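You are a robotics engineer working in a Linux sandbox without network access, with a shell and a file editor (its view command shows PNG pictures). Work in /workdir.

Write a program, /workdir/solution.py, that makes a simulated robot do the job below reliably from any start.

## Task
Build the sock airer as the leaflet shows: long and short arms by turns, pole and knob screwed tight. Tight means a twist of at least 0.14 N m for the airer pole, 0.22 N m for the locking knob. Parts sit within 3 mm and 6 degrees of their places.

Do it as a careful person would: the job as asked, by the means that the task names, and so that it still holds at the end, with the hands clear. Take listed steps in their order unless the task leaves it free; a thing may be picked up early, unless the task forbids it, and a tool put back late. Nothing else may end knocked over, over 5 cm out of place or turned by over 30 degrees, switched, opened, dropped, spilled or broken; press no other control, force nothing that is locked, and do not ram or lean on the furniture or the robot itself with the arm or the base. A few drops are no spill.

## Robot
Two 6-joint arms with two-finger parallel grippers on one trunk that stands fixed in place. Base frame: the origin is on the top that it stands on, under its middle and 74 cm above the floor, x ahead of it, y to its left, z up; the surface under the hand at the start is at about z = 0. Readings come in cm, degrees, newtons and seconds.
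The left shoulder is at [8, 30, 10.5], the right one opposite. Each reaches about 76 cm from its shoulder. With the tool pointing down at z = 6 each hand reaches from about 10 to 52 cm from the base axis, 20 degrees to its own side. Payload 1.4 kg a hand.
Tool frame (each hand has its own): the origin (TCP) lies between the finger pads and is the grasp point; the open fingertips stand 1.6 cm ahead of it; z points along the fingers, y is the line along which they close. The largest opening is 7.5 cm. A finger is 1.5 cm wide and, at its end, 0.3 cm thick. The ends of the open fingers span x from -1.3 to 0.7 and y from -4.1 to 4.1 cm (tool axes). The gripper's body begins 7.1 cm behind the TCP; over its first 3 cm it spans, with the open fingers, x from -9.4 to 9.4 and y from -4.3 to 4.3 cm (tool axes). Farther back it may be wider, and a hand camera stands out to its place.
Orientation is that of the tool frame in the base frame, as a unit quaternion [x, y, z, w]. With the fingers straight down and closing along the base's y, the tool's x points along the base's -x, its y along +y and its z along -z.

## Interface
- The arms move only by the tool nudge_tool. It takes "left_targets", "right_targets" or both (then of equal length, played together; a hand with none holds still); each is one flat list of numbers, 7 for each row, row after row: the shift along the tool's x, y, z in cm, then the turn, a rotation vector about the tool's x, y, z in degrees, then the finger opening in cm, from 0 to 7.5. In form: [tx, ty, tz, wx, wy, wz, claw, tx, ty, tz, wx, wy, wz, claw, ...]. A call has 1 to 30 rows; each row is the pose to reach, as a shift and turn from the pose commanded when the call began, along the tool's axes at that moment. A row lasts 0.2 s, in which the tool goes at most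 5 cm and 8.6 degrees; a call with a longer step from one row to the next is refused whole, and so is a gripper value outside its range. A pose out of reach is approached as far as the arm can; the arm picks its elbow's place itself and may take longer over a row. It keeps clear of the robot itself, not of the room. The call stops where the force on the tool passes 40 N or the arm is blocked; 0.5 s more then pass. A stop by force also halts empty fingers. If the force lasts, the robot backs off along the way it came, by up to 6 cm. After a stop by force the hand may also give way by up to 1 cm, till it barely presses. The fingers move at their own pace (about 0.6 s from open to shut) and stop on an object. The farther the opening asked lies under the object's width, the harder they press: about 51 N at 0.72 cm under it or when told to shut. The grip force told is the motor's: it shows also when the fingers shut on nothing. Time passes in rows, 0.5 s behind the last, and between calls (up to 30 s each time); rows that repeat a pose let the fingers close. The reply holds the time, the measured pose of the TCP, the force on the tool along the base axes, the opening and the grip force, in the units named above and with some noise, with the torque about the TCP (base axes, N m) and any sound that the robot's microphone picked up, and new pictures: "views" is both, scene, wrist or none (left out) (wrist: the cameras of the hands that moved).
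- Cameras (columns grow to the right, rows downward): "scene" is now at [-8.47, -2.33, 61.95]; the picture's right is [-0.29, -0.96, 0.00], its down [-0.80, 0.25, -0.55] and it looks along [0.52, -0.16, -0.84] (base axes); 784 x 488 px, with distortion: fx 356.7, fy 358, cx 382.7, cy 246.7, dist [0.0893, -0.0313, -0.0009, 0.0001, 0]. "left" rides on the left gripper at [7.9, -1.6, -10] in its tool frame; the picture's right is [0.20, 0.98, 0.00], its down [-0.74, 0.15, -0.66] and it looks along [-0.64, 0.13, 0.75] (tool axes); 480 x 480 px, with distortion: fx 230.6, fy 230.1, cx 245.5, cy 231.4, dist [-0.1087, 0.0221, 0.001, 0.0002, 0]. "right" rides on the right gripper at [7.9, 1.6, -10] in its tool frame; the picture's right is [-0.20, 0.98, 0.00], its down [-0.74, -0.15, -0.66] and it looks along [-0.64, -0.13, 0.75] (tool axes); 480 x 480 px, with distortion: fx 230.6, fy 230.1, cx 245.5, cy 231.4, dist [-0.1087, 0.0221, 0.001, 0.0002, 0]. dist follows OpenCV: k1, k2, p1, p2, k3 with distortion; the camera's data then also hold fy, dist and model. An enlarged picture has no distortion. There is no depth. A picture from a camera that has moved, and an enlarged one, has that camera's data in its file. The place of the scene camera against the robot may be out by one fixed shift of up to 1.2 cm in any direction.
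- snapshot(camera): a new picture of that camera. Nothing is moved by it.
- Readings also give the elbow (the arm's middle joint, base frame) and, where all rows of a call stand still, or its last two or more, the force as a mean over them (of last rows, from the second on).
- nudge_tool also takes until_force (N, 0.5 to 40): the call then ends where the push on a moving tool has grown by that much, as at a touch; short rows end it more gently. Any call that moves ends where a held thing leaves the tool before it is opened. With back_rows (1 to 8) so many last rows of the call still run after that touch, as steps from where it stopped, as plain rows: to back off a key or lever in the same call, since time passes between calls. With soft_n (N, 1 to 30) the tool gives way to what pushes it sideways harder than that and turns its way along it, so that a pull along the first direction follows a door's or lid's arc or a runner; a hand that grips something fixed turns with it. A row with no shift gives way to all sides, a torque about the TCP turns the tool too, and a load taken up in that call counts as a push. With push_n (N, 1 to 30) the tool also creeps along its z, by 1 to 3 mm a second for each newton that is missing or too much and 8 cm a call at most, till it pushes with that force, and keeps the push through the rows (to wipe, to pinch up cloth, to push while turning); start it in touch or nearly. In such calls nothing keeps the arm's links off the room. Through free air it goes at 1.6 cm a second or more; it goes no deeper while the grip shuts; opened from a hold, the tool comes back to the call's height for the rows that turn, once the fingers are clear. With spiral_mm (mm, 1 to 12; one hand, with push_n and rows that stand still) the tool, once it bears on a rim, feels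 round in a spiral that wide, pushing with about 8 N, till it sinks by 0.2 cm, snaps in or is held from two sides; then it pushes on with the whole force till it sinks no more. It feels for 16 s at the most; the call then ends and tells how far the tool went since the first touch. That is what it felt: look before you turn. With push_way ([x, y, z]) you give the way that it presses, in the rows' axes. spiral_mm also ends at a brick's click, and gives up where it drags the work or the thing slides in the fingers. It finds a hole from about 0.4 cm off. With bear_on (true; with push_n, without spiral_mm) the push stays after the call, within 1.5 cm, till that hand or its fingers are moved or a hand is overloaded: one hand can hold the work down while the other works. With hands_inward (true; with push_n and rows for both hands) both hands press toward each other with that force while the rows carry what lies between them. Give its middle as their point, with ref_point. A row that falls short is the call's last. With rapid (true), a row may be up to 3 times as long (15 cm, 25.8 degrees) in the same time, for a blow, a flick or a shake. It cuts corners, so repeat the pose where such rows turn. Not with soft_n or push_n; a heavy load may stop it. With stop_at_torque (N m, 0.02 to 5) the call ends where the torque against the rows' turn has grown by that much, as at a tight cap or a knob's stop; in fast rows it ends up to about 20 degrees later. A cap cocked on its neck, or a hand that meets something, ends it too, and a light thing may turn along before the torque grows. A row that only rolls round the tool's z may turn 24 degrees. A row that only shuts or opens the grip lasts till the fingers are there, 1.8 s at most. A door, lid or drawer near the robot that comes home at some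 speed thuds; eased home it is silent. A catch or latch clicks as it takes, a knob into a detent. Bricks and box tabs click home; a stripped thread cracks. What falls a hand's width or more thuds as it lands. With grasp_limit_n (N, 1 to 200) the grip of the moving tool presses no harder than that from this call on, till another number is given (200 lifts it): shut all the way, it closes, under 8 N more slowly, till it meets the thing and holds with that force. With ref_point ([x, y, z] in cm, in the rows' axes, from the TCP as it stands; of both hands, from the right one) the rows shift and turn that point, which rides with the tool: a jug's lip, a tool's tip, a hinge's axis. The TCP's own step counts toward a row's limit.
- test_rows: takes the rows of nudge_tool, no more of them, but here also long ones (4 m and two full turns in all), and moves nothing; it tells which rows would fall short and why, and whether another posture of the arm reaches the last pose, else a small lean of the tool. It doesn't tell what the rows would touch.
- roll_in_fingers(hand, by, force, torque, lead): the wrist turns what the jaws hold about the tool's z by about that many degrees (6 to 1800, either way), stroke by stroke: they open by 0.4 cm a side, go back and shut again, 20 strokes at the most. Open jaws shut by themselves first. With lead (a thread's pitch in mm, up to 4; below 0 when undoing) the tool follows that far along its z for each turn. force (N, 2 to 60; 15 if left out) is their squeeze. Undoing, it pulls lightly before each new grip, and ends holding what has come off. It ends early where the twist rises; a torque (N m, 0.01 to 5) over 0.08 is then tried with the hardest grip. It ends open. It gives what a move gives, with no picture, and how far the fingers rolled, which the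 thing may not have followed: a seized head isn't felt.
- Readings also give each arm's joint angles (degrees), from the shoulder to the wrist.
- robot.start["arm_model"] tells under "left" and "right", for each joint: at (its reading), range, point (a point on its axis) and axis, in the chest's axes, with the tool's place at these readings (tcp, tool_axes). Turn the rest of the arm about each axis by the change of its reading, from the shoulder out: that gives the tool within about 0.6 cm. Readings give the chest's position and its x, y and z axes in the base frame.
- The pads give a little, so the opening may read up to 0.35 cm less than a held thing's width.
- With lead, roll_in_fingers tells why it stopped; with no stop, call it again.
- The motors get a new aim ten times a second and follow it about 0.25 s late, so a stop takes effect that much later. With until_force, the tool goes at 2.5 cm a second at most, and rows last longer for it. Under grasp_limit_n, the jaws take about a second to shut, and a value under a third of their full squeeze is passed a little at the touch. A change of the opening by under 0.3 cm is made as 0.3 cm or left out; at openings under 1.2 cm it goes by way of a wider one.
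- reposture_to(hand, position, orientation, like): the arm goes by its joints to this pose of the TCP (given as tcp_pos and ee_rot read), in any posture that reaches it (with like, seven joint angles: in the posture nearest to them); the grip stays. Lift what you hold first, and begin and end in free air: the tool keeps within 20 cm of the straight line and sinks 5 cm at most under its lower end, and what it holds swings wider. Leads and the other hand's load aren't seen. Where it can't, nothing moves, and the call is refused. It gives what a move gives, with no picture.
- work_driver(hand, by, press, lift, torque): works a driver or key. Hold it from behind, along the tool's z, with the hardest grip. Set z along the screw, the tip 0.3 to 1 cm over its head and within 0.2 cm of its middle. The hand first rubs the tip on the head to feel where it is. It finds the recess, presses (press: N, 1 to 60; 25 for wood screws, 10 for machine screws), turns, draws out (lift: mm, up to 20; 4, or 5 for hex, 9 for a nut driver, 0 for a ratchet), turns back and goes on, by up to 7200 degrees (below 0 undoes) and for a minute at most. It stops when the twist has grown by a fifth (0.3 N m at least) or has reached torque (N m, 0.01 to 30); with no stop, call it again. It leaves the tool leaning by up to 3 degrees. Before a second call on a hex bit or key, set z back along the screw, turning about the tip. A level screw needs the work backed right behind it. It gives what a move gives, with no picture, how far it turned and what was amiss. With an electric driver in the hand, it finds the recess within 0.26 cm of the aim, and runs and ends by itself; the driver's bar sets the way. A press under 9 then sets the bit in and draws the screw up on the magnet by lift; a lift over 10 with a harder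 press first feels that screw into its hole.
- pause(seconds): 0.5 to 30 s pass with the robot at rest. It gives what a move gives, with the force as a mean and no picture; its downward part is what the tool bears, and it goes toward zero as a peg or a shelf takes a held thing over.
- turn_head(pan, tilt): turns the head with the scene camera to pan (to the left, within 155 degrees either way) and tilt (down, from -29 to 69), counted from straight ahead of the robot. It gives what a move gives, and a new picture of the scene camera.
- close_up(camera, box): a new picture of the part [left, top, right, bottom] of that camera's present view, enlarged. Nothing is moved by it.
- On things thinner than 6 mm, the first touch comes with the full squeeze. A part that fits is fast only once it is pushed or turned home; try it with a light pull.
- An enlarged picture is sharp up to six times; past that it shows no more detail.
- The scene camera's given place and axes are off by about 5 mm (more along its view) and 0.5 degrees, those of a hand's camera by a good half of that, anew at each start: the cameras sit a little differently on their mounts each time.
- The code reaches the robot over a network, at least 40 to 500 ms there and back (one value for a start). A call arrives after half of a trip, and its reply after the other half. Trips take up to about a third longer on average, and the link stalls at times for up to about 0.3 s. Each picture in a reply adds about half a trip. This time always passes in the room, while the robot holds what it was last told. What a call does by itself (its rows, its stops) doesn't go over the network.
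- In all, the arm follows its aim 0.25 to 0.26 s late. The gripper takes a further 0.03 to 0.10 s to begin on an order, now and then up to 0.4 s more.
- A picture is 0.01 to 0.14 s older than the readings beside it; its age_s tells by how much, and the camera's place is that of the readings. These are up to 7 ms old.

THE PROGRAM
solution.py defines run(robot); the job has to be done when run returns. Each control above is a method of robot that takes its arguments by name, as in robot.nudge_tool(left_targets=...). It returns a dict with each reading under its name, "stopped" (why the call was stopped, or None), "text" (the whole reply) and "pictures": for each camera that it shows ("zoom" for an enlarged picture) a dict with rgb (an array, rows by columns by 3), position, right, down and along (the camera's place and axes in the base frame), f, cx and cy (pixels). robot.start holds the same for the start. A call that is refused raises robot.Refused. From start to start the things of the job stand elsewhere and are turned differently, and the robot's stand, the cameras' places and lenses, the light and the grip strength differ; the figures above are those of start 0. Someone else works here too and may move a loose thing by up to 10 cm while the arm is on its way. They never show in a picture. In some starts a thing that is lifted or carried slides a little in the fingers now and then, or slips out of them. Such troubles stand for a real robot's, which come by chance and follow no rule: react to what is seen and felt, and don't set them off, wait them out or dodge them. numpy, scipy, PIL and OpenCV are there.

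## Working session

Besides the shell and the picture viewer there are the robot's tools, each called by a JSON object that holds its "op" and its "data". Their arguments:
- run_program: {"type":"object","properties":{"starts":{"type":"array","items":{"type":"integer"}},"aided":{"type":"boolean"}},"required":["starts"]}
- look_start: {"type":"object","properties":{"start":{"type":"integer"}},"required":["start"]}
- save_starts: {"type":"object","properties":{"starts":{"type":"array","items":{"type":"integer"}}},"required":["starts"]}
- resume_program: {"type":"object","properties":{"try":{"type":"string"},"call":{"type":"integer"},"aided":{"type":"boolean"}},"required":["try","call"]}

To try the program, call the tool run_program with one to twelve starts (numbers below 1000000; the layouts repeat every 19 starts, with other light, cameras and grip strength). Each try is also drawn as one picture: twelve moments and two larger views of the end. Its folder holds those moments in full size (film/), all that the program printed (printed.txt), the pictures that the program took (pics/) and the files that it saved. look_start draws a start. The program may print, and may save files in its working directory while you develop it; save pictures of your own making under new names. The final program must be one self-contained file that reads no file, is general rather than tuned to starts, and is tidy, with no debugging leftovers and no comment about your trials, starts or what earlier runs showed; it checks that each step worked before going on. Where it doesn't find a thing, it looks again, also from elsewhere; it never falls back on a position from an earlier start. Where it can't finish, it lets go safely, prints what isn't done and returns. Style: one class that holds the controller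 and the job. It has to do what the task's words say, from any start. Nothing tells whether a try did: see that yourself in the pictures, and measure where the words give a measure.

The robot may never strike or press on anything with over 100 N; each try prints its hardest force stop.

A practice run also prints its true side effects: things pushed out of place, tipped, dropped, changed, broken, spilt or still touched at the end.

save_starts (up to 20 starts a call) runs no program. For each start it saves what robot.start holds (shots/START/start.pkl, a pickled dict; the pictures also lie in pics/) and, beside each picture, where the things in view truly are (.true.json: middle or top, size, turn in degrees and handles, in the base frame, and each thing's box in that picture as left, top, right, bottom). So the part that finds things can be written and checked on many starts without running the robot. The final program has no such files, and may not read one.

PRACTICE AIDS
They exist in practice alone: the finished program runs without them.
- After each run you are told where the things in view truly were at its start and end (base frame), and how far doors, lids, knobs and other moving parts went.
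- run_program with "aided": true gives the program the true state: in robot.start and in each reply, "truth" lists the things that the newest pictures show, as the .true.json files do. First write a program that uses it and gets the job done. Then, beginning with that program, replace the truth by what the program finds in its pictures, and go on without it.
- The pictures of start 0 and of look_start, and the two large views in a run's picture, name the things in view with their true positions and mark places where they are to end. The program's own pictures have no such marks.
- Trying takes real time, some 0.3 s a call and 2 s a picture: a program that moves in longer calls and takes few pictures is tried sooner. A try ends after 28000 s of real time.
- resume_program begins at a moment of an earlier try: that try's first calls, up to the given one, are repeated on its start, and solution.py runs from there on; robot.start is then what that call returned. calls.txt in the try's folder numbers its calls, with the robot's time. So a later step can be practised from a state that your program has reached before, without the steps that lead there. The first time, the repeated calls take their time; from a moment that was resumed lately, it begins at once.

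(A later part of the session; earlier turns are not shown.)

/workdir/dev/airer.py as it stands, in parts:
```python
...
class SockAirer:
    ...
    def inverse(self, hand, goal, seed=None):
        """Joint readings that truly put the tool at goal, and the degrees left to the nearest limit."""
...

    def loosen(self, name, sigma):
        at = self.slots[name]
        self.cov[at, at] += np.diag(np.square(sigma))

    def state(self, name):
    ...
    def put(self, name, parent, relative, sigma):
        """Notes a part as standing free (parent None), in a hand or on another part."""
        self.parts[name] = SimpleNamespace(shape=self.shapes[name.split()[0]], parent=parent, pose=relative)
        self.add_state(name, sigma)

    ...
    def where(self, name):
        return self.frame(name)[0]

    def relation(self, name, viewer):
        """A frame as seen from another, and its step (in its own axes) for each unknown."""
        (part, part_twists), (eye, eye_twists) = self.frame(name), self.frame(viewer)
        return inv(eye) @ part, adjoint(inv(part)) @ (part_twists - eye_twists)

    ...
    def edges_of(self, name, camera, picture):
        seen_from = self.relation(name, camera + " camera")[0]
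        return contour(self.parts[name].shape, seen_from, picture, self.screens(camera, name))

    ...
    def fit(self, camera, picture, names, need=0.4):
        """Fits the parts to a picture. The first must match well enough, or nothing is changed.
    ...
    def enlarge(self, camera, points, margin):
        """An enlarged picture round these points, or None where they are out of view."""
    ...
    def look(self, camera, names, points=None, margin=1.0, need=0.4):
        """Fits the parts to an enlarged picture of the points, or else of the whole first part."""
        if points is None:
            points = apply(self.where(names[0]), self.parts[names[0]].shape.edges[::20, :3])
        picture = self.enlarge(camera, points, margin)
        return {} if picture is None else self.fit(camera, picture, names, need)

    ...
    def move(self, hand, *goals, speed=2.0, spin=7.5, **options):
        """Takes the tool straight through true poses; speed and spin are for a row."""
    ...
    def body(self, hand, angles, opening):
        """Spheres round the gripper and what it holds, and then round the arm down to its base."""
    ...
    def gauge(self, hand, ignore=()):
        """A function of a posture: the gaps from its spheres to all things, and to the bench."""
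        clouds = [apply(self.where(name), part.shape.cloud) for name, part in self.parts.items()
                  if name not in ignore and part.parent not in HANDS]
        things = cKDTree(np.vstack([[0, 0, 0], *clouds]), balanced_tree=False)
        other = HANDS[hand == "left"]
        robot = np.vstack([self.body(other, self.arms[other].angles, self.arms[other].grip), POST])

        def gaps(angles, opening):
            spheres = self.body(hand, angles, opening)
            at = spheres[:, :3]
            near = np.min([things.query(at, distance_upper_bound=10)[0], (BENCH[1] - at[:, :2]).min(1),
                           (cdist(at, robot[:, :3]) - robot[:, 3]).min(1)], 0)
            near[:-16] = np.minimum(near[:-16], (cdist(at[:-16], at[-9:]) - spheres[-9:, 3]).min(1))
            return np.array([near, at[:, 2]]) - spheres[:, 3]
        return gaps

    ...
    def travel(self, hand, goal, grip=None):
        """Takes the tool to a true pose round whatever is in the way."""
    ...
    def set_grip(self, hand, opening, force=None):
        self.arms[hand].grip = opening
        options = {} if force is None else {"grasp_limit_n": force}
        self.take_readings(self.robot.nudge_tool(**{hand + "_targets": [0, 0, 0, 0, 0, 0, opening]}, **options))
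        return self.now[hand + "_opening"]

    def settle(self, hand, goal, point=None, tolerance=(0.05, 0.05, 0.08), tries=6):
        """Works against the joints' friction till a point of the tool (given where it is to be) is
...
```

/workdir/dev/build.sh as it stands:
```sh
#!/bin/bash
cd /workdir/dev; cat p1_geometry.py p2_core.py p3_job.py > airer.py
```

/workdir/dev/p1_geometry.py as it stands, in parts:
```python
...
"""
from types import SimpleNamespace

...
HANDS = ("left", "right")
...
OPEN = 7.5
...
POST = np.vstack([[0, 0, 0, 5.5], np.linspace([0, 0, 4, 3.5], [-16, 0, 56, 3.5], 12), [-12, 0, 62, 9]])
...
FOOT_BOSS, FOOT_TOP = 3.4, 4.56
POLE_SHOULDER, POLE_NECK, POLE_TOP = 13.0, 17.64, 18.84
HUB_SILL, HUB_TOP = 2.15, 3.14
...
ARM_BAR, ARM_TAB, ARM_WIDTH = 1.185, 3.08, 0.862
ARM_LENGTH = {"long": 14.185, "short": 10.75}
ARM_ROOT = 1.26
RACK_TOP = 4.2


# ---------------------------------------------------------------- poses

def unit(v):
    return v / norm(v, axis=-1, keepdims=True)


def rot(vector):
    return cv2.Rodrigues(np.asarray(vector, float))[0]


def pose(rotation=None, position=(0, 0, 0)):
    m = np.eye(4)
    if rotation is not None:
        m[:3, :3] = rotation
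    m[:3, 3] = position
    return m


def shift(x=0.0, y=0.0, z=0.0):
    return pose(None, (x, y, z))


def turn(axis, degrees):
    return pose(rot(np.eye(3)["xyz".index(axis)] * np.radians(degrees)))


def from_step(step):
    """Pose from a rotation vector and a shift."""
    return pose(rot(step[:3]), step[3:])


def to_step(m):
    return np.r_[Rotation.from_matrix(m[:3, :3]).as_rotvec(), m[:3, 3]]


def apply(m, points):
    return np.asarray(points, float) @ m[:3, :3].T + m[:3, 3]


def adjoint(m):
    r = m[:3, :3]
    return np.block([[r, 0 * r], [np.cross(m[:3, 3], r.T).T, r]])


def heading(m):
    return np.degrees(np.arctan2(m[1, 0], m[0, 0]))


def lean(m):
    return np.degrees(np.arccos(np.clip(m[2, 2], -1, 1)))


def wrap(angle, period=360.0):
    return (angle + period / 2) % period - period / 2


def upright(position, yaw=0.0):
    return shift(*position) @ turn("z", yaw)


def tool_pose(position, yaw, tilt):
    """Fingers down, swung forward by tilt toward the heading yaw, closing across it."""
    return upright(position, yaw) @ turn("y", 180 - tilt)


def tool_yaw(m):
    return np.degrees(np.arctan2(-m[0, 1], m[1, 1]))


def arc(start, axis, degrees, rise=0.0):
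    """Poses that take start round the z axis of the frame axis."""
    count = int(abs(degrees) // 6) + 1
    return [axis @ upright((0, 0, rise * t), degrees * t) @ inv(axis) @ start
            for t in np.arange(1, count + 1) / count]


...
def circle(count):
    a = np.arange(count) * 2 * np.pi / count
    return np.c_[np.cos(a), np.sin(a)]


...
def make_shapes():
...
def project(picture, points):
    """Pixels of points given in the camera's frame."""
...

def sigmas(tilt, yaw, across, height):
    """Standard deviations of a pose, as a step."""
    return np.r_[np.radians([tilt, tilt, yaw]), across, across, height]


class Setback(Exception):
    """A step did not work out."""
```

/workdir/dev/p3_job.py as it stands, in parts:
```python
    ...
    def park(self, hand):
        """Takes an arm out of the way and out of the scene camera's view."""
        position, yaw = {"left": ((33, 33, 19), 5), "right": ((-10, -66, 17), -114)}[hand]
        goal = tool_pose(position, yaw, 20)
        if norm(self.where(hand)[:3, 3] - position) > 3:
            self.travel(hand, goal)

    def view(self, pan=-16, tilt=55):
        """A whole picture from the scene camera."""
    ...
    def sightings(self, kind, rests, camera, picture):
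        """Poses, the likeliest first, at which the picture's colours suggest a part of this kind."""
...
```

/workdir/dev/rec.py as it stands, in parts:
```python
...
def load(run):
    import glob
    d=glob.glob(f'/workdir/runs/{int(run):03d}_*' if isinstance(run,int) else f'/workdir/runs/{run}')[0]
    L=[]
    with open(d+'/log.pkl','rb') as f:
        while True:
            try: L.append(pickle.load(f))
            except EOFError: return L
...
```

```bash
cd /workdir; cat dev/s010.py; cat dev/s007.py; ls runs; ls runs/012_start0 runs/012_start0/img
```

```text
import sys; sys.path.insert(0,'/workdir/dev')
from dbg import *
def run(robot):
    s=Dev(Rec(robot,9,147)); s.seed_from_truth(); h='right'
    for n in ('foot','long 1','pole','hub'): s.look('scene',[n]+([f'long {k}' for k in (0,2,3)] if n=='long 1' else []),margin=2); s.show(n)
    f=s.where('foot')[:3,3]; az=s.bearing(h,f)
    s.move(h,tool_pose(s.where(h)[:3,3]+[0,0,4],0,20),tool_pose(f+[0,0,17],az,25))
    s.look(h,['foot'],margin=2); s.look(h,['foot'],[f+[0,0,3]],margin=3); s.show('foot'); s.show(h)
    p=s.where('pole')[:3,3]; yaw=s.bearing(h,p)
    G=lambda: tool_pose(s.where('pole')[:3,3]+[0,0,11.8],yaw,35)
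    back=lambda d: shift(*apply(turn('z',yaw),[-d,0,0]))
    s.move(h,back(9)@G()); s.look(h,['pole'],margin=2); s.show('pole')
    s.move(h,back(3)@G()); s.look(h,['pole'],margin=1); s.show('pole')
    s.move(h,G(),speed=1); s.look(h,['pole'],margin=1); s.show('pole'); s.settle(h,G()); s.feel('at')
    s.set_grip(h,0,40); s.feel('shut')
    s.put('pole',h,s.relation('pole',h)[0],sigmas(2,0,.25,.2)); s.show('pole',h)
    s.move(h,shift(z=5)@s.where(h),speed=1); s.feel('lift')
    s.look(h,['pole'],margin=1); s.show('pole',h)
    s.look(h,['pole'],[s.where('pole')[:3,3]],margin=2); s.show('pole',h)
    def goal(z,yaw):
        rel=s.relation('pole',h)[0]; g=upright(s.where('foot')[:3,3]+[0,0,z])@inv(rel)
        return upright(s.where('foot')[:3,3]+[0,0,z],yaw-tool_yaw(g))@inv(rel)
    s.move(h,shift(z=2)@s.where(h),goal(8,az),goal(FOOT_TOP+.8,az+50))
    f=s.where('foot')[:3,3]
    for k in range(2):
        s.look(h,['foot','pole'],[f+[0,0,3],f+[0,0,6]],margin=2.2); s.show('pole','foot')
        print(s.settle(h,goal(FOOT_TOP+.2,az+50),f+[0,0,FOOT_TOP+.2])); s.feel(); s.show('pole','foot')
    s.look(h,['foot','pole'],[f+[0,0,3],f+[0,0,6]],margin=2.2); s.show('pole','foot')
    for k in range(5):
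        s.move(h,shift(z=-.15)@s.where(h)); s.feel('down'); s.show('pole','foot')
    s.loosen('pole',sigmas(1,0,.1,.1))
    s.look(h,['foot','pole'],[f+[0,0,3],f+[0,0,6]],margin=2.2); s.show('pole','foot'); s.truth('pole','foot')
    s.now=s.robot.snapshot(camera='scene'); s.truth('pole','foot')

    # ---- screwing experiment
    def about(axis,deg,dz=0): return shift(*axis)@shift(z=dz)@turn('z',deg)@shift(*-axis)
    def arc(m,axis,deg,dz=0):
        n=int(abs(deg)//5)+1
        return [about(axis,deg*k/n,dz*k/n)@m for k in range(1,n+1)]
    def tr():
        s.now=s.robot.snapshot(camera='scene') | {k:v for k,v in s.now.items() if k not in('truth','pictures')}; s.truth('pole','foot')
    for k in range(8):
        f=s.where('foot')[:3,3]
        s.move(h,*arc(s.where(h),f,-100,-.03)); s.feel('stroke'); print(s.now['text'] if k==0 else '')
        tr()
        s.set_grip(h,3.4); s.feel('open')
        s.move(h,*arc(s.where(h),f,100)); s.feel('back')
        tr()
        s.set_grip(h,0,40); s.feel('shut')
    s.set_grip(h,3.6)
    s.put('pole','foot',upright([0,0,3.6]),sigmas(.1,0,.01,.1))
    z=15.5
    for k in range(14):
        f=s.where('foot')[:3,3]
        G=tool_pose(f+[0,0,z],az+50,35)
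        if k==0:
            s.move(h,G); s.look(h,['foot','pole'],[f+[0,0,3],f+[0,0,6]],margin=2.2); s.show('pole','foot'); s.show('foot'); s.settle(h,G)
        else: s.move(h,*arc(s.where(h),f,100)[:-1],G)
        s.feel('back')
        s.set_grip(h,0,40); s.feel('shut')
        stop=s.move(h,*arc(s.where(h),f,-100,-.03),stop_at_torque=.2); s.feel('stroke'); print(tool_yaw(s.where(h))-az)
        tr()
        if stop: break
        s.set_grip(h,3.6); z-=.035
    s.take_readings(s.robot.pause(seconds=1)); print(s.now['text'])
    s.look(h,['foot','pole'],[f+[0,0,3],f+[0,0,4]],margin=1.5); s.show('pole','foot'); s.show('foot')
    s.set_grip(h,3.6); s.move(h,*arc(s.where(h),f,70)[:-1],G); s.settle(h,G); s.feel('back')
    s.set_grip(h,0,40); s.feel('shut')
    for k in range(16):
        s.move(h,*arc(s.where(h),f,-6)); s.feel('step'); print(tool_yaw(s.where(h))-az); tr()
    s.look(h,['foot','pole'],[f+[0,0,3],f+[0,0,4]],margin=1.5); s.show('pole','foot'); s.show('foot')
import sys; sys.path.insert(0,'/workdir/dev')
from dbg import *
def run(robot):
    s=Dev(Rec(robot)); s.seed_from_truth(); h='right'
    for n in ('foot','long 1','pole','hub'): s.look('scene',[n]+([f'long {k}' for k in (0,2,3)] if n=='long 1' else []),margin=2); s.show(n)
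    f=s.where('foot')[:3,3]; az=s.bearing(h,f)
    s.move(h,tool_pose(s.where(h)[:3,3]+[0,0,4],0,20),tool_pose(f+[0,0,17],az,25))
    s.look(h,['foot'],margin=2); s.look(h,['foot'],[f+[0,0,3]],margin=3); s.show('foot'); s.show(h)
    p=s.where('pole')[:3,3]; yaw=s.bearing(h,p)
    G=lambda: tool_pose(s.where('pole')[:3,3]+[0,0,11.8],yaw,35)
    back=lambda d: shift(*apply(turn('z',yaw),[-d,0,0]))
    s.move(h,back(9)@G()); s.look(h,['pole'],margin=2); s.show('pole')
    s.move(h,back(3)@G()); s.look(h,['pole'],margin=1); s.show('pole')
    s.move(h,G(),speed=1); s.look(h,['pole'],margin=1); s.show('pole'); s.settle(h,G()); s.feel('at')
    s.set_grip(h,0,40); s.feel('shut')
    s.put('pole',h,s.relation('pole',h)[0],sigmas(2,0,.25,.2)); s.show('pole',h)
    s.move(h,shift(z=5)@s.where(h),speed=1); s.feel('lift')
    s.look(h,['pole'],margin=1); s.show('pole',h)
    s.look(h,['pole'],[s.where('pole')[:3,3]],margin=2); s.show('pole',h)
    def goal(z,yaw):
        rel=s.relation('pole',h)[0]; g=upright(s.where('foot')[:3,3]+[0,0,z])@inv(rel)
        return upright(s.where('foot')[:3,3]+[0,0,z],yaw-tool_yaw(g))@inv(rel)
    s.move(h,shift(z=2)@s.where(h),goal(8,az),goal(FOOT_TOP+.8,az+50))
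    f=s.where('foot')[:3,3]
    for k in range(2):
        s.look(h,['foot','pole'],[f+[0,0,3],f+[0,0,6]],margin=2.2); s.show('pole','foot')
        print(s.settle(h,goal(FOOT_TOP+.2,az+50),f+[0,0,FOOT_TOP+.2])); s.feel(); s.show('pole','foot')
    s.look(h,['foot','pole'],[f+[0,0,3],f+[0,0,6]],margin=2.2); s.show('pole','foot')
    for k in range(5):
        s.move(h,shift(z=-.15)@s.where(h)); s.feel('down'); s.show('pole','foot')
    s.loosen('pole',sigmas(1,0,.1,.1))
    s.look(h,['foot','pole'],[f+[0,0,3],f+[0,0,6]],margin=2.2); s.show('pole','foot'); s.truth('pole','foot')
    s.now=s.robot.snapshot(camera='scene'); s.truth('pole','foot')
002_start2
003_start2
004_start2
005_start2
006_start2
007_start2
008_start2
009_start2
010_start2
011_start0
011_start11
011_start13
011_start15
011_start5
011_start8
012_start0
012_start1
012_start10
012_start11
012_start2
012_start3
012_start4
012_start5
012_start6
012_start7
012_start8
012_start9
runs/012_start0:
calls.txt
film
film.png
img
log.pkl
pics
printed.txt
solution.py

runs/012_start0/img:
0000_left.png
0000_right.png
0000_scene.png
0003_scene.png
0004_scene.png
0005_scene.png
```

View /workdir/start0/pics/000_scene.png

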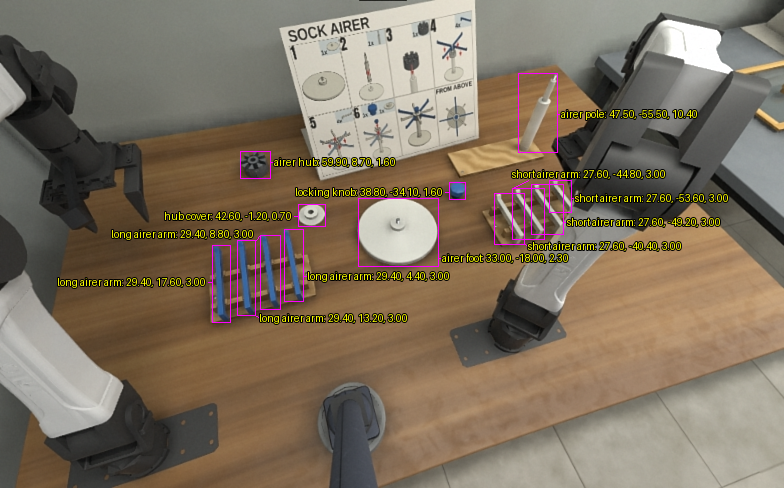

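```bash
cd /workdir; head -12 runs/010_start2/calls.txt | cut -c1-150; tail -3 runs/010_start2/calls.txt | cut -c1-150; head -c 1500 runs/012_start0/calls.txt; python3 - <<'E'
import json,glob
for k in range(19):
    f=glob.glob(f'/workdir/shots/{k}/pics/*scene.true.json')
    if not f: continue
    T=json.load(open(f[0]))['things']
    print(k,' '.join(f"{t['name'].split()[-1]}({t['centre'][0]:.0f},{t['centre'][1]:.0f})" for t in T if 'arm' not in t['name']))
print(T[0])
E
```

```text
1 0.2 s close_up
2 0.8 s close_up
3 1.6 s close_up
4 2.1 s close_up
5 7.0 s nudge_tool
6 7.2 s close_up
7 7.7 s close_up
8 11.9 s nudge_tool
9 12.1 s close_up
10 13.8 s nudge_tool
11 14.1 s close_up
12 16.1 s nudge_tool
153 252.5 s nudge_tool
154 252.8 s snapshot
155 253.2 s close_up
1 1.8 s nudge_tool
2 5.8 s nudge_tool
3 7.0 s turn_head
4 8.7 s turn_head
5 10.8 s turn_head
0 hub(60,9) cover(43,-1) pole(48,-56) knob(39,-34) foot(33,-18)
1 hub(32,28) cover(53,2) pole(48,-56) knob(43,-32) foot(33,-18) leaflet(63,-28)
2 hub(44,14) cover(40,27) pole(48,-56) knob(51,-44) foot(33,-18)
3 hub(44,18) cover(37,-4) pole(48,-56) knob(53,-41) foot(33,-18)
4 hub(43,10) cover(33,26) pole(48,-56) knob(50,-38) foot(33,-18)
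5 hub(34,-7) cover(9,-11) pole(42,-60) knob(33,-43) leaflet(53,-18) foot(28,-23)
6 hub(42,26) cover(19,-2) pole(48,-56) knob(48,-44) foot(33,-18)
7 hub(42,-3) cover(48,14) pole(48,-56) knob(47,-35) foot(33,-18)
8 hub(48,-22) cover(50,2) pole(48,-66) knob(51,-60) foot(33,-28)
9 hub(20,16) cover(33,-14) pole(48,-66) knob(38,-55) foot(33,-28) leaflet(59,-15)
10 hub(51,15) cover(37,-1) pole(48,-56) knob(50,-44) foot(33,-18)
11 hub(55,18) cover(43,2) pole(48,-56) knob(45,-42) foot(33,-18)
12 hub(46,10) cover(32,18) pole(42,-60) knob(34,-40) leaflet(54,-20) foot(28,-23)
13 hub(23,27) cover(42,-3) pole(48,-56) knob(34,-44) foot(33,-18)
14 hub(42,6) cover(35,27) pole(48,-56) knob(39,-35) foot(33,-18)
15 hub(33,20) cover(34,-9) pole(42,-60) knob(35,-39) foot(28,-23) leaflet(58,-17)
16 hub(43,15) cover(43,-14) pole(48,-66) knob(39,-41) foot(33,-28) leaflet(63,-29)
17 hub(42,3) cover(16,-11) pole(48,-66) knob(49,-49) foot(33,-28) leaflet(64,-21)
18 hub(60,15) cover(44,9) pole(48,-56) knob(50,-31) foot(33,-18)
{'name': 'airer hub', 'centre': [60.2, 15.3, 1.6], 'size': [5.7, 5.7, 3.2], 'yaw': 158.0, 'tilt': 0, 'foot_top_z': [0.0, 3.2], 'box': [229, 152, 261, 182]}
```

```bash
cd /workdir; python3 - <<'E'
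import re
p='dev/p1_geometry.py'; s=open(p).read()
s=s.replace('''RACK_TOP = 4.2

''','''RACK_TOP = 4.2


def handling(point, depth, width, gape, tilts, tip, rim):
    """The pads take a part round point, depth ahead of the TCP, opened to gape and at one of the tilts.
    Its tip goes in first, and meets the rim of its place when it is this far above its seat."""
    return SimpleNamespace(point=point, depth=depth, width=width, gape=gape, tilts=tilts, tip=tip, rim=rim)


ARM = handling((4.4, 0, -0.6), 0.6, 0.88, 2.6, (30,), (ARM_TAB / 8, 0, -ARM_TAB), 2.885)
HANDLING = {
    "pole": handling((0, 0, 12.0), 0.0, 2.5, 6.5, (35,), (0, 0, 0), FOOT_TOP - FOOT_BOSS),
    "hub": handling((0, 0, 1.7), 0.7, 5.75, OPEN, (35, 30, 40), (0, 0, 0), POLE_NECK - POLE_SHOULDER),
    "long": ARM,
    "short": ARM,
    "cover": handling((0, 0, 1.0), 1.3, 3.0, 5.5, (35, 30, 40), (0, 0, 0), 1.305),
    "knob": handling((0, 0, 2.25), 0.9, 3.35, 6.0, (40, 36), (0, 0, 0), 1.285),
}
ARMS = [f"{kind} {k}" for kind in ("long", "short") for k in range(1, 5)]
ORDER = ["pole", "hub", *ARMS, "cover", "knob"]

''')
s=s.replace('''def sigmas(tilt''','''def kind_of(name):
    return name.split()[0]


def sigmas(tilt''')
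open(p,'w').write(s)
p='dev/p2_core.py'; s=open(p).read()
s=s.replace('''    def loosen(self, name, sigma):
        at = self.slots[name]
        self.cov[at, at] += np.diag(np.square(sigma))
''','''    def loosen(self, name, sigma, axes=np.eye(4)):
        """Adds doubt to a block; for a part it may be given in other axes that ride on it."""
        at, root = self.slots[name], adjoint(axes) * sigma
        self.cov[at, at] += root @ root.T

    def belief(self):
        return self.x.copy(), self.cov.copy(), dict(self.slots), {n: copy(p) for n, p in self.parts.items()}

    def believe(self, belief):
        self.x, self.cov, self.slots, self.parts = belief
''')
s=s.replace("self.shapes[name.split()[0]]","self.shapes[kind_of(name)]")
s=s.replace('''        robot = np.vstack([self.body(other, self.arms[other].angles, self.arms[other].grip), POST])
''','''        robot = POST if other in ignore else np.vstack([
            POST, self.body(other, self.arms[other].angles, self.arms[other].grip)])
''')
open(p,'w').write(s)
p='dev/p1_geometry.py'; s=open(p).read()
s=s.replace("from types import","from copy import copy\nfrom types import")
open(p,'w').write(s)
E
python3 - <<'E'
s=open('/workdir/dev/p3_job.py').read()
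s+='''    def rests(self, kind):
        """The ways a thing may stand (pose, turns about the vertical), and the doubt in a sighting of it."""
        if kind in ARM_LENGTH:
            return [(shift(z=RACK_TOP), range(0, 360, 6))], sigmas(0.3, 4, 1, 0.03)
        if kind == "leaflet":
            return [(shift(), range(-45, 46, 4))], sigmas(0.3, 4, 1.5, 0.1)
        boarded = kind in ("pole", "knob")
        yaw = 13 if self.shapes[kind].period else 0
        return [(shift(z=0.5 * boarded), [0])], sigmas(0.05, yaw, 2.5 if kind == "pole" else 1, 0.02 + 0.5 * boarded)

    def identify(self, name, camera, picture):
        """Checks the likeliest sightings by a close look each. Tells whether the part was found."""
        shape = self.shapes[kind_of(name)]
        rests, sigma = self.rests(kind_of(name))
        found = [guess for _, guess in self.sightings(kind_of(name), rests, camera, picture)]
        for _ in range(4):
            if not found:
                break
            spot, guesses = apply(found[0], shape.middle), []
            nearby = [norm(apply(guess, shape.middle) - spot) < 3 for guess in found]
            for guess in compress(found, nearby):
                if all(norm(to_step(inv(other) @ guess)[:3]) > 1 for other in guesses):
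                    guesses.append(guess)
            found = list(compress(found, np.logical_not(nearby)))
            zoom = self.enlarge(camera, apply(guesses[0], shape.sketch), 1 + 1.5 * sigma[3])
            trials = []
            for guess in guesses[:4] if zoom else ():
                before = self.belief()
                self.put(name, None, guess, sigma)
                trials.append((self.fit(camera, zoom, [name], need=0.55).get(name, 0), self.belief()))
                self.believe(before)
            share, belief = max(trials, key=lambda trial: trial[0], default=(0, None))
            if share:
                self.believe(belief)
                return True
        return False

    def survey(self):
        self.park("left")
        self.park("right")
        picture = self.view()
        for name in ["foot", "leaflet", "pole", "hub", "cover", *ARMS, "knob"]:
            if not self.identify(name, "scene", picture):
                print("not found:", name)
        for kind in ARM_LENGTH:
            roots = np.array([self.where(name)[:3, 3] for name in ARMS if kind in name and name in self.parts])
            self.put("rack " + kind, None, shift(*roots.mean(0)[:2]), sigmas(0, 0, 0.1, 0))

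    # ------------------------------------------------------------ taking and setting down

    def ease(self, hand, goal, gaps, opening):
        """How freely the hand can come to goal and leave it; below 0 it can't."""
        worst, angles = 1.5, None
        for place in (goal, goal @ shift(z=-8), goal @ shift(z=-3), shift(z=4) @ goal):
            angles, room = self.inverse(hand, place, angles)
            if room < 3:
                return -1.0
            things, bench = gaps(angles, opening)
            worst = min(worst, (room - 3) / 10, things.min() - 0.2, bench[20:].min() - 0.5)
        return worst

    def grasps(self, hand, name, place, tilts, gaps):
        """The tool's poses on a part at this place that the hand can take, the best first."""
        how, found = HANDLING[kind_of(name)], []
        bearing = self.bearing(hand, place[:3, 3])
        for rank, tilt in enumerate(tilts):
            for yaw in range(0, 360, self.shapes[kind_of(name)].period or 15):
                grasp = tool_pose(how.point, yaw, tilt) @ shift(z=-how.depth)
                aside = abs(wrap(tool_yaw(place @ grasp) - bearing))
                ease = self.ease(hand, place @ grasp, gaps, how.gape) if aside < 110 else -1
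                if ease >= 0:
                    found.append((ease - aside / 150 - rank / 10, grasp))
        return [grasp for _, grasp in sorted(found, key=lambda f: -f[0])]

    def pads(self, hand, name):
        """The frame between the pads, on the part that they hold."""
        return self.relation(hand, name)[0] @ shift(z=HANDLING[kind_of(name)].depth)

    def pick(self, hand, name, grasp):
        how = HANDLING[kind_of(name)]
        self.travel(hand, self.where(name) @ grasp @ shift(z=-8), how.gape)
        for back in (3, 0):
            if not self.look(hand, [name], margin=2, need=0.5):
                raise Setback(f"the {name} isn't where it was")
            self.move(hand, self.where(name) @ grasp @ shift(z=-back), speed=1.2)
        self.settle(hand, self.where(name) @ grasp, tolerance=(0.1, 0.1, 0.1), tries=3)
        self.note_state("at", name, hand)
        if abs(self.set_grip(hand, 0, 40) - how.width) > 0.4:
            raise Setback(f"the {hand} hand missed the {name}")
        self.note_state("shut", name, hand)
        seen = inv(self.relation(name, hand)[0])
        yaw = wrap(tool_yaw(seen) - tool_yaw(grasp)) if self.parts[name].shape.period == 0 else 0
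        held = turn("z", yaw) @ grasp
        slid = to_step(inv(held) @ seen) * [0, 1, 0, 1, 0, 1]
        self.put(name, hand, inv(held @ from_step(slid)), sigmas(0.3, 0.3, 0.02, 0.02))
        self.loosen(name, [0, 0.03, 0, 0.1, 0, 0.1], self.pads(hand, name))
        self.move(hand, shift(z=4) @ self.where(hand), speed=1.0)
        self.check_hold(hand, name)

    def check_hold(self, hand, name):
        how = HANDLING[kind_of(name)]
        if abs(self.now[hand + "_opening"] - how.width) > 0.4:
            raise Setback(f"the {name} slipped out of the {hand} hand")
        if not self.look(hand, [name], need=0.5):
            raise Setback(f"the {name} isn't in the {hand} hand as it was")
        self.note_state("held", name, hand)

    def withdraw(self, hand, name, distance=6):
        self.set_grip(hand, HANDLING[kind_of(name)].gape)
        here = self.where(hand)
        self.move(hand, here @ shift(z=-distance), speed=1.5)

    def staging(self, hand, name, grasp):
        """A place on free bench where this hand can stand the part and the right can take it properly."""
        how, shape = HANDLING[kind_of(name)], self.parts[name].shape
        gaps = {h: self.gauge(h, ignore=(name, *HANDS)) for h in HANDS}
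        things = np.vstack([apply(self.where(n), p.shape.cloud) for n, p in self.parts.items() if n != name])
        spots = np.stack(np.meshgrid(np.arange(14, 52, 2.0), np.arange(-40, 30, 2.0)), -1).reshape(-1, 2)
        free = cKDTree(things[:, :2]).query(spots)[0] - shape.radius
        spots = spots[np.argsort(norm(spots - (34, -5), axis=1) - 4 * np.minimum(free, 5))]
        for spot in spots[cKDTree(things[:, :2]).query(spots)[0] > shape.radius + 1.5][:60]:
            for aside in (0, -25, 25):
                place = upright((*spot, 0), self.bearing(hand, spot) + aside - tool_yaw(grasp))
                if (self.ease(hand, place @ grasp, gaps[hand], how.gape) > 0.3
                        and self.grasps("right", name, place, how.tilts, gaps["right"])):
                    return place
        return None

    def relay(self, name):
        """Stands a part where the right hand can take it properly."""
        for hand in HANDS:
            gaps = self.gauge(hand, ignore=(name,))
            for grasp in self.grasps(hand, name, self.where(name), (30, 20, 40, 10, 50, 0), gaps)[:4]:
                place = self.staging(hand, name, grasp)
                if place is not None:
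                    self.pick(hand, name, grasp)
                    self.set_down(hand, name, place)
                    if hand == "left":
                        self.park(hand)
                    return
        raise Setback(f"neither hand can take the {name}")

    def set_down(self, hand, name, place):
        self.travel(hand, shift(z=3) @ place @ self.relation(hand, name)[0])
        self.check_hold(hand, name)
        self.move(hand, shift(z=-0.15) @ place @ self.relation(hand, name)[0], speed=0.6)
        self.note_state("down", name, None)
        self.put(name, None, place, sigmas(0.05, 3 * bool(self.parts[name].shape.period), 0.4, 0.02))
        self.withdraw(hand, name)
        if not self.look(hand, [name], margin=2, need=0.5):
            raise Setback(f"the {name} doesn't stand as it was set down")

    def fetch(self, name):
        """Gets the part into the right hand, held as it has to be for fitting."""
        for _ in range(3):
            gaps = self.gauge("right", ignore=(name,))
            grasps = self.grasps("right", name, self.where(name), HANDLING[kind_of(name)].tilts, gaps)
            if grasps:
                return self.pick("right", name, grasps[0])
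            self.relay(name)
        raise Setback(f"the {name} stays out of reach")

    # ------------------------------------------------------------ fitting

    def seat(self, name, parent, height, aside):
        """Where a part that may face any way sits on its parent, with the hand turned aside from its reach."""
        axis = self.where(parent)
        facing = tool_yaw(axis @ self.relation("right", name)[0])
        return upright((0, 0, height), self.bearing("right", axis[:3, 3]) + aside - facing)

    def over(self, name, parent, seat, height):
        """The tool's pose that holds the part this far over its seat, and where the part's tip then is."""
        place = self.where(parent) @ shift(z=height) @ seat
        return place @ self.relation("right", name)[0], apply(place, HANDLING[kind_of(name)].tip)

    def offset(self, name, parent, seat):
        """How far the part's tip is from where it belongs, in the seat's axes."""
        tip = HANDLING[kind_of(name)].tip
        return apply(inv(seat) @ self.relation(name, parent)[0], tip) - tip

    def watch(self, name, parent, seat, camera="right"):
        """Looks at a part and its place together."""
        tip = HANDLING[kind_of(name)].tip
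        points = [apply(self.where(name), tip), apply(self.where(parent) @ seat, tip)]
        if self.parts[name].parent == "right":
            self.loosen(name, [0.002, 0.02, 0.002, 0.05, 0.01, 0.05], self.pads("right", name))
        self.loosen("foot", sigmas(0, 0, 0.03, 0))
        mounted = [n for n, p in self.parts.items() if p.parent in ("foot", "pole", "hub") and n not in (name, parent)]
        if "hub" in (parent, *mounted):
            self.loosen("hub", sigmas(0, 1, 0, 0))
        shares = self.look(camera, [parent, name, *mounted], points, margin=3.5)
        self.note_state("watch", name, parent, seat)
        if name not in shares:
            raise Setback(f"the {name} and its place don't look as they should")

    def start_in(self, name, parent, seat, clear, depth):
        """Brings the held part over its place and lowers it till it is in by about depth."""
        rim = HANDLING[kind_of(name)].rim
        self.travel("right", self.over(name, parent, seat, clear)[0])
        self.watch(name, parent, seat)
        for _ in range(5):
            self.move("right", self.over(name, parent, seat, rim + 0.3)[0], speed=1.0)
            self.watch(name, parent, seat)
            self.settle("right", *self.over(name, parent, seat, rim + 0.2))
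            self.note_state("settled", name, parent, seat)
            self.move("right", self.over(name, parent, seat, rim - depth)[0], speed=0.3)
            self.note_state("lowered", name, parent, seat)
            self.watch(name, parent, seat)
            if self.offset(name, parent, seat)[2] < rim - 0.2:
                return
        raise Setback(f"the {name} doesn't go in")

    def push_home(self, name, parent, seat):
        for _ in range(4):
            self.move("right", self.over(name, parent, seat, -0.12)[0], speed=0.6)
            self.note_state("pushed", name, parent, seat)
            self.watch(name, parent, seat)
            if self.offset(name, parent, seat)[2] < 0.08:
                self.put(name, parent, self.relation(name, parent)[0], sigmas(0.5, 1, 0.02, 0.05))
                return
        raise Setback(f"the {name} doesn't go home")

    def screw(self, name, parent, height, pitch, torque, force):
        """Turns the part down its thread, stroke by stroke, till the twist rises on its seat."""
        how, axis = HANDLING[kind_of(name)], self.where(parent)
        bearing, tilt, stroke = self.bearing("right", axis[:3, 3]), how.tilts[0], 100 if name == "pole" else 80
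        self.put(name, parent, upright((0, 0, self.relation(name, parent)[0][2, 3])), sigmas(0.1, 0, 0.01, 0.05))
        for count in range(70):
            start = self.where("right")
            stopped = self.move("right", *arc(start, self.where(parent), -stroke, -pitch * stroke / 360),
                                stop_at_torque=torque)
            turned = wrap(tool_yaw(start) - tool_yaw(self.where("right")))
            self.parts[name].pose = self.parts[name].pose @ upright((0, 0, -pitch * turned / 360), -turned)
            self.note_state(f"stroke {turned:.0f}", name, parent)
            self.set_grip("right", how.width + 1.2)
            if stopped or count % 8 == 0:
                self.loosen(name, sigmas(0, 13 * (name == "knob"), 0, 0.1))
                self.watch(name, parent, shift(z=height))
                if stopped and self.offset(name, parent, shift(z=height))[2] < 0.12:
                    return
            grip = tool_pose(apply(self.where(name), how.point), bearing + stroke / 2, tilt) @ shift(z=-how.depth)
            here = self.where("right")
            self.move("right", *arc(here, self.where(parent), wrap(tool_yaw(grip) - tool_yaw(here)))[:-1], grip)
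            self.set_grip("right", 0, force)
        raise Setback(f"the {name} doesn't come tight")

    def swing(self, degrees):
        """Turns the hub by the arm that lies between the fingers."""
        self.set_grip("right", 1.5)
        self.move("right", *arc(self.where("right"), self.where("hub"), degrees - 3))
        self.parts["hub"].pose = self.parts["hub"].pose @ turn("z", degrees)
        self.loosen("hub", sigmas(0, 3, 0, 0))

    def mount(self, name):
        self.fetch(name)
        if name == "pole":
            self.start_in(name, "foot", self.seat(name, "foot", FOOT_BOSS, 50), 3, 0.55)
            self.screw(name, "foot", FOOT_BOSS, 0.125, 0.22, 40)
        elif name == "hub":
            seat = self.seat(name, "pole", POLE_SHOULDER, -13)
            self.start_in(name, "pole", seat, POLE_TOP - POLE_SHOULDER + 0.8, 0.6)
            self.push_home(name, "pole", seat)
        elif name in ARMS:
            hub = self.where("hub")
            slot = np.round(wrap(self.bearing("right", hub[:3, 3]) + 32 - heading(hub)) / 45)
            seat = turn("z", 45 * slot) @ shift(ARM_ROOT, 0, HUB_SILL + ARM_BAR)
            self.start_in(name, "hub", seat, 4, 0.6)
            self.push_home(name, "hub", seat)
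            wanted = self.bearing("right", hub[:3, 3]) + 32 - (45 if name == "long 4" else 90)
            self.swing(wrap(wanted - heading(self.where(name))))
        elif name == "cover":
            seat = self.seat(name, "pole", POLE_NECK - 1.305, -13)
            self.start_in(name, "pole", seat, 3.3, 0.6)
            self.push_home(name, "pole", seat)
        else:
            self.start_in(name, "pole", self.seat(name, "pole", POLE_TOP - 1.285, 40), 2.2, 0.5)
            self.screw(name, "pole", POLE_TOP - 1.285, 0.1, 0.3, 20)
        self.withdraw("right", name, 5)

    def note_state(self, *what):
        pass
'''
open('/workdir/dev/p3_job.py','w').write(s)
E
sed -i 's/^from types import/from itertools import compress\nfrom types import/' dev/p1_geometry.py
cat > dev/rec.py <<'E'
"""development only: record replies / replay them. log = {n: (name,kw,reply|refusal,picture files)}"""
import pickle,os,cv2,numpy as np,copy,glob
class Refused(Exception): pass
def strip(r):
    r=dict(r)
    if 'pictures' in r: r['pictures']={c:{k:v for k,v in p.items() if k!='rgb'} for c,p in r['pictures'].items()}
    return r
class Rec:
    def __init__(s,robot,replay=None,upto=0,n=0):
        s.robot=robot; s.Refused=robot.Refused if robot else Refused
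        s.old=load(replay) if replay else None; s.upto=upto; s.n=n
        s.f=open('log.pkl','wb') if robot else None
        if n: return
        if s.old: s.start=fill(s.old[0]); s.put(s.old[0])
        else: s.start=robot.start; s.put(s.entry('start',{},robot.start))
    def entry(s,name,kw,r):
        files={}
        for c,p in (r.get('pictures') or {}).items():
            os.makedirs('img',exist_ok=True)
            files[c]=os.path.abspath(f'img/{s.n:04d}_{c}.png'); cv2.imwrite(files[c],p['rgb'][:,:,::-1],[cv2.IMWRITE_PNG_COMPRESSION,1])
        return (name,kw,strip(r),files)
    def put(s,e):
        if s.f: pickle.dump((s.n,e),s.f); s.f.flush()
    def __getattr__(s,name):
        def call(**kw):
            s.n+=1
            if s.old and s.n<=s.upto:
                if s.n not in s.old: raise SystemExit('log ends')
                e=s.old[s.n]
                if e[0]!=name: raise SystemExit(f'replay diverges at {s.n}: {name} vs {e[0]}')
                s.put(e)
                if isinstance(e[2],str): raise s.Refused(e[2])
                return fill(e)
            if s.robot is None: raise SystemExit('replay done')
            try: r=getattr(s.robot,name)(**kw)
            except s.Refused as x:
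                s.put((name,kw,str(x),{})); raise
            s.put(s.entry(name,kw,r)); return r
        return call
def folder(run): return glob.glob(f'/workdir/runs/{int(run):03d}_*' if isinstance(run,int) else f'/workdir/runs/{run}')[0]
def load(run):
    L={}
    with open(folder(run)+'/log.pkl','rb') as f:
        while True:
            try: e=pickle.load(f)
            except EOFError: return L
            if len(e)==2: L[e[0]]=e[1]
            else: L[len(L)]=e
def fill(e):
    r=copy.deepcopy(e[2])
    for c,f in e[3].items(): r['pictures'][c]['rgb']=cv2.imread(f)[:,:,::-1].copy()
    return r
E
cat > dev/dbg.py <<'E'
import os,json,pickle,traceback,sys
from airer import *
import rec
from rec import Rec
np.set_printoptions(linewidth=200,suppress=True)
class Dev(SockAirer):
    out='ov'; logf=None
    def log(s,*a):
        if s.robot.robot is None: print(*a); return
        if Dev.logf is None: Dev.logf=open('dev.txt','w')
        print(*a,file=Dev.logf,flush=True)
    def note(s,camera,picture,shares,surprise):
        n=s.robot.n
        s.log(f'[{n}] fit {camera} x{picture["f"]/s.lenses[camera]["f"]:.1f}',' '.join(f'{k.replace(" ","")}:{v:.2f}' for k,v in shares.items() if v or k==next(iter(shares))),f'sur {surprise:.1f}')
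        if s.robot.robot is not None and n<=s.robot.upto: return
        im=picture['rgb'][:,:,::-1].copy()
        for k,name in enumerate(shares):
            pts,_=s.edges_of(name,camera,picture)
            for a in project(picture,apply(s.relation(name,camera+' camera')[0],pts)): cv2.circle(im,(int(a[0]*16),int(a[1]*16)),10,[(0,0,255),(0,255,0),(0,255,255)][min(k,2)],-1,cv2.LINE_AA,4)
        os.makedirs(s.out,exist_ok=True); f=f'{s.out}/{n:04d}.jpg'
        if getattr(s,'lastn',None)==n: s.k+=1; f=f'{s.out}/{n:04d}_{s.k}.jpg'
        else: s.k=0
        s.lastn=n; cv2.imwrite(f,im)
    def note_state(s,tag,name,rel,seat=None):
        h=rel if rel in HANDS else s.parts[name].parent if s.parts[name].parent in HANDS else 'right'; r=s.now
        m,g=s.relation(name,rel); sd=np.sqrt(np.diag(g@s.cov@g.T))
        if rel in HANDS:
            how=HANDLING[kind_of(name)]; t=inv(m)@shift(z=how.depth); txt=f'pads {(t[:3,3]-how.point).round(2)} tilt {180-lean(t):.1f} roll {np.degrees(t[2,1]):.1f}'
        elif seat is not None: txt=f'off {s.offset(name,rel,seat).round(2)} {np.degrees(to_step(inv(seat)@m)[:3]).round(1)}'
        else: txt=f'at {m[:3,3].round(2)}'
        s.log(f'[{s.robot.n}] {tag} {name} {txt} sd {sd[3:].max():.2f} F{r[h+"_contact_force"]} Tz {r[h+"_wrist_torque"][2]} o{r[h+"_opening"]} g{r[h+"_grip_force"]}',r['stopped'] or '',*[l for l in r['text'].split('\n') if 'sound' in l or 'hear' in l])
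    def show(s,name,rel=None):
        m,g=s.relation(name,rel); st=to_step(m); sd=np.sqrt(np.diag(g@s.cov@g.T))
        s.log(f'   {name}@{rel}',st[3:].round(2),np.degrees(st[:3]).round(1),'sd',sd[3:].round(3),np.degrees(sd[:3]).round(2))
    def truth(s,*names):
        for t in s.robot.snapshot(camera='scene').get('truth') or []:
            if any(n in t['name'] for n in names): s.log('   TRUE',t['name'],t['centre'],t['yaw'],t['tilt'],t['foot_top_z'])
    def checkpoint(s,tag):
        s.log(f'== checkpoint {tag} call {s.robot.n} t={s.now["time_s"]}')
        if s.robot.robot is None: return
        d={k:v for k,v in s.__dict__.items() if k not in('robot','shapes')}; d=dict(d,parts={n:SimpleNamespace(**{k:v for k,v in vars(p).items() if k!='shape'}) for n,p in s.parts.items()})
        pickle.dump((s.robot.n,d),open(f'ck_{tag.replace(" ","")}.pkl','wb'))
    @classmethod
    def restore(c,robot,run,tag,upto=0,replay=None):
        n,d=pickle.load(open(rec.folder(run)+f'/ck_{tag.replace(" ","")}.pkl','rb'))
        s=c.__new__(c); s.__dict__.update(d); s.shapes=make_shapes()
        for k,p in s.parts.items(): p.shape=s.shapes[kind_of(k)]
        s.robot=Rec(robot,(replay or run) if upto else None,upto,n); return s
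    def mount(s,name):
        s.checkpoint(name); return super().mount(name)
E
dev/build.sh
cat > /tmp/sv.py <<'E'
import sys; sys.path.insert(0,'/workdir/dev')
from dbg import *
E
cat > solution.py <<'E'
import sys; sys.path.insert(0,'/workdir/dev')
from dbg import *
def run(robot):
    s=Dev(Rec(robot)); s.survey()
    for n in s.parts: s.show(n)
    for n in ORDER[:3]: s.mount(n)
    s.checkpoint('end')
E
python3 -c "import sys; sys.path.insert(0,'dev'); import dbg"
```

```text
(no output)
```

{"op": "run_program", "data": {"starts": [2]}}

```text
start 2: the program crashed; ended at 260 s after 142 calls; force stops 0; side effects: airer long is still touched; picture: runs/013_start2/film.png
truly, at the start (base frame, cm): airer hub middle [44.3, 13.8, 1.6], turned -62.0 degrees; long airer arm middle [29.4, 17.6, 3.0], turned 0.0 degrees; long airer arm middle [29.4, 13.2, 3.0], turned 0.0 degrees; long airer arm middle [29.4, 8.8, 3.0], turned 0.0 degrees; long airer arm middle [29.4, 4.4, 3.0], turned 0.0 degrees; short airer arm middle [27.6, -40.4, 3.0], turned 0.0 degrees; short airer arm middle [27.6, -44.8, 3.0], turned 0.0 degrees; short airer arm middle [27.6, -49.2, 3.0], turned 0.0 degrees; short airer arm middle [27.6, -53.6, 3.0], turned 0.0 degrees; hub cover middle [39.7, 27.4, 0.7], turned -124.0 degrees; airer pole middle [47.5, -55.5, 10.4], turned -90.0 degrees; locking knob middle [50.9, -43.9, 2.6], turned 172.0 degrees; airer foot middle [33.0, -18.0, 2.3], turned -90.0 degrees
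truly, at the end (base frame, cm): airer hub middle [33.0, -18.0, 18.0], turned -125.0 degrees; long airer arm middle [49.4, -8.4, 2.4], turned -43.0 degrees; long airer arm middle [29.4, 13.2, 3.0], turned 0.0 degrees; long airer arm middle [29.4, 8.8, 3.0], turned 0.0 degrees; long airer arm middle [29.4, 4.4, 3.0], turned 0.0 degrees; short airer arm middle [27.6, -40.4, 3.0], turned 0.0 degrees; short airer arm middle [27.6, -44.8, 3.0], turned 0.0 degrees; short airer arm middle [27.6, -49.2, 3.0], turned 0.0 degrees; short airer arm middle [27.6, -53.6, 3.0], turned 0.0 degrees; hub cover middle [39.7, 27.4, 0.7], turned -124.0 degrees; airer pole middle [32.9, -18.0, 12.8], turned -15.0 degrees; locking knob middle [50.9, -43.9, 2.6], turned 172.0 degrees; leaflet middle [63.2, -13.2, 13.3], turned -89.0 degrees; airer foot middle [32.9, -18.0, 2.3], turned -90.0 degrees
Traceback (most recent call last):
  File "solution.py", line 6, in run
    for n in ORDER[:3]: s.mount(n)
                        ~~~~~~~^^^
  File "/workdir/dev/dbg.py", line 50, in mount
    s.checkpoint(name); return super().mount(name)
                               ~~~~~~~~~~~~~^^^^^^
  File "/workdir/dev/airer.py", line 1179, in mount
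    self.fetch(name)
    ~~~~~~~~~~^^^^^^
  File "/workdir/dev/airer.py", line 1084, in fetch
    self.relay(name)
    ~~~~~~~~~~^^^^^^
  File "/workdir/dev/airer.py", line 1061, in relay
    self.set_down(hand, name, place)
    ~~~~~~~~~~~~~^^^^^^^^^^^^^^^^^^^
  File "/workdir/dev/airer.py", line 1069, in set_down
    self.check_hold(hand, name)
    ~~~~~~~~~~~~~~~^^^^^^^^^^^^
  File "/workdir/dev/airer.py", line 1029, in check_hold
    raise Setback(f"the {name} isn't in the {hand} hand as it was")
airer.Setback: the long 1 isn't in the left hand as it was
```

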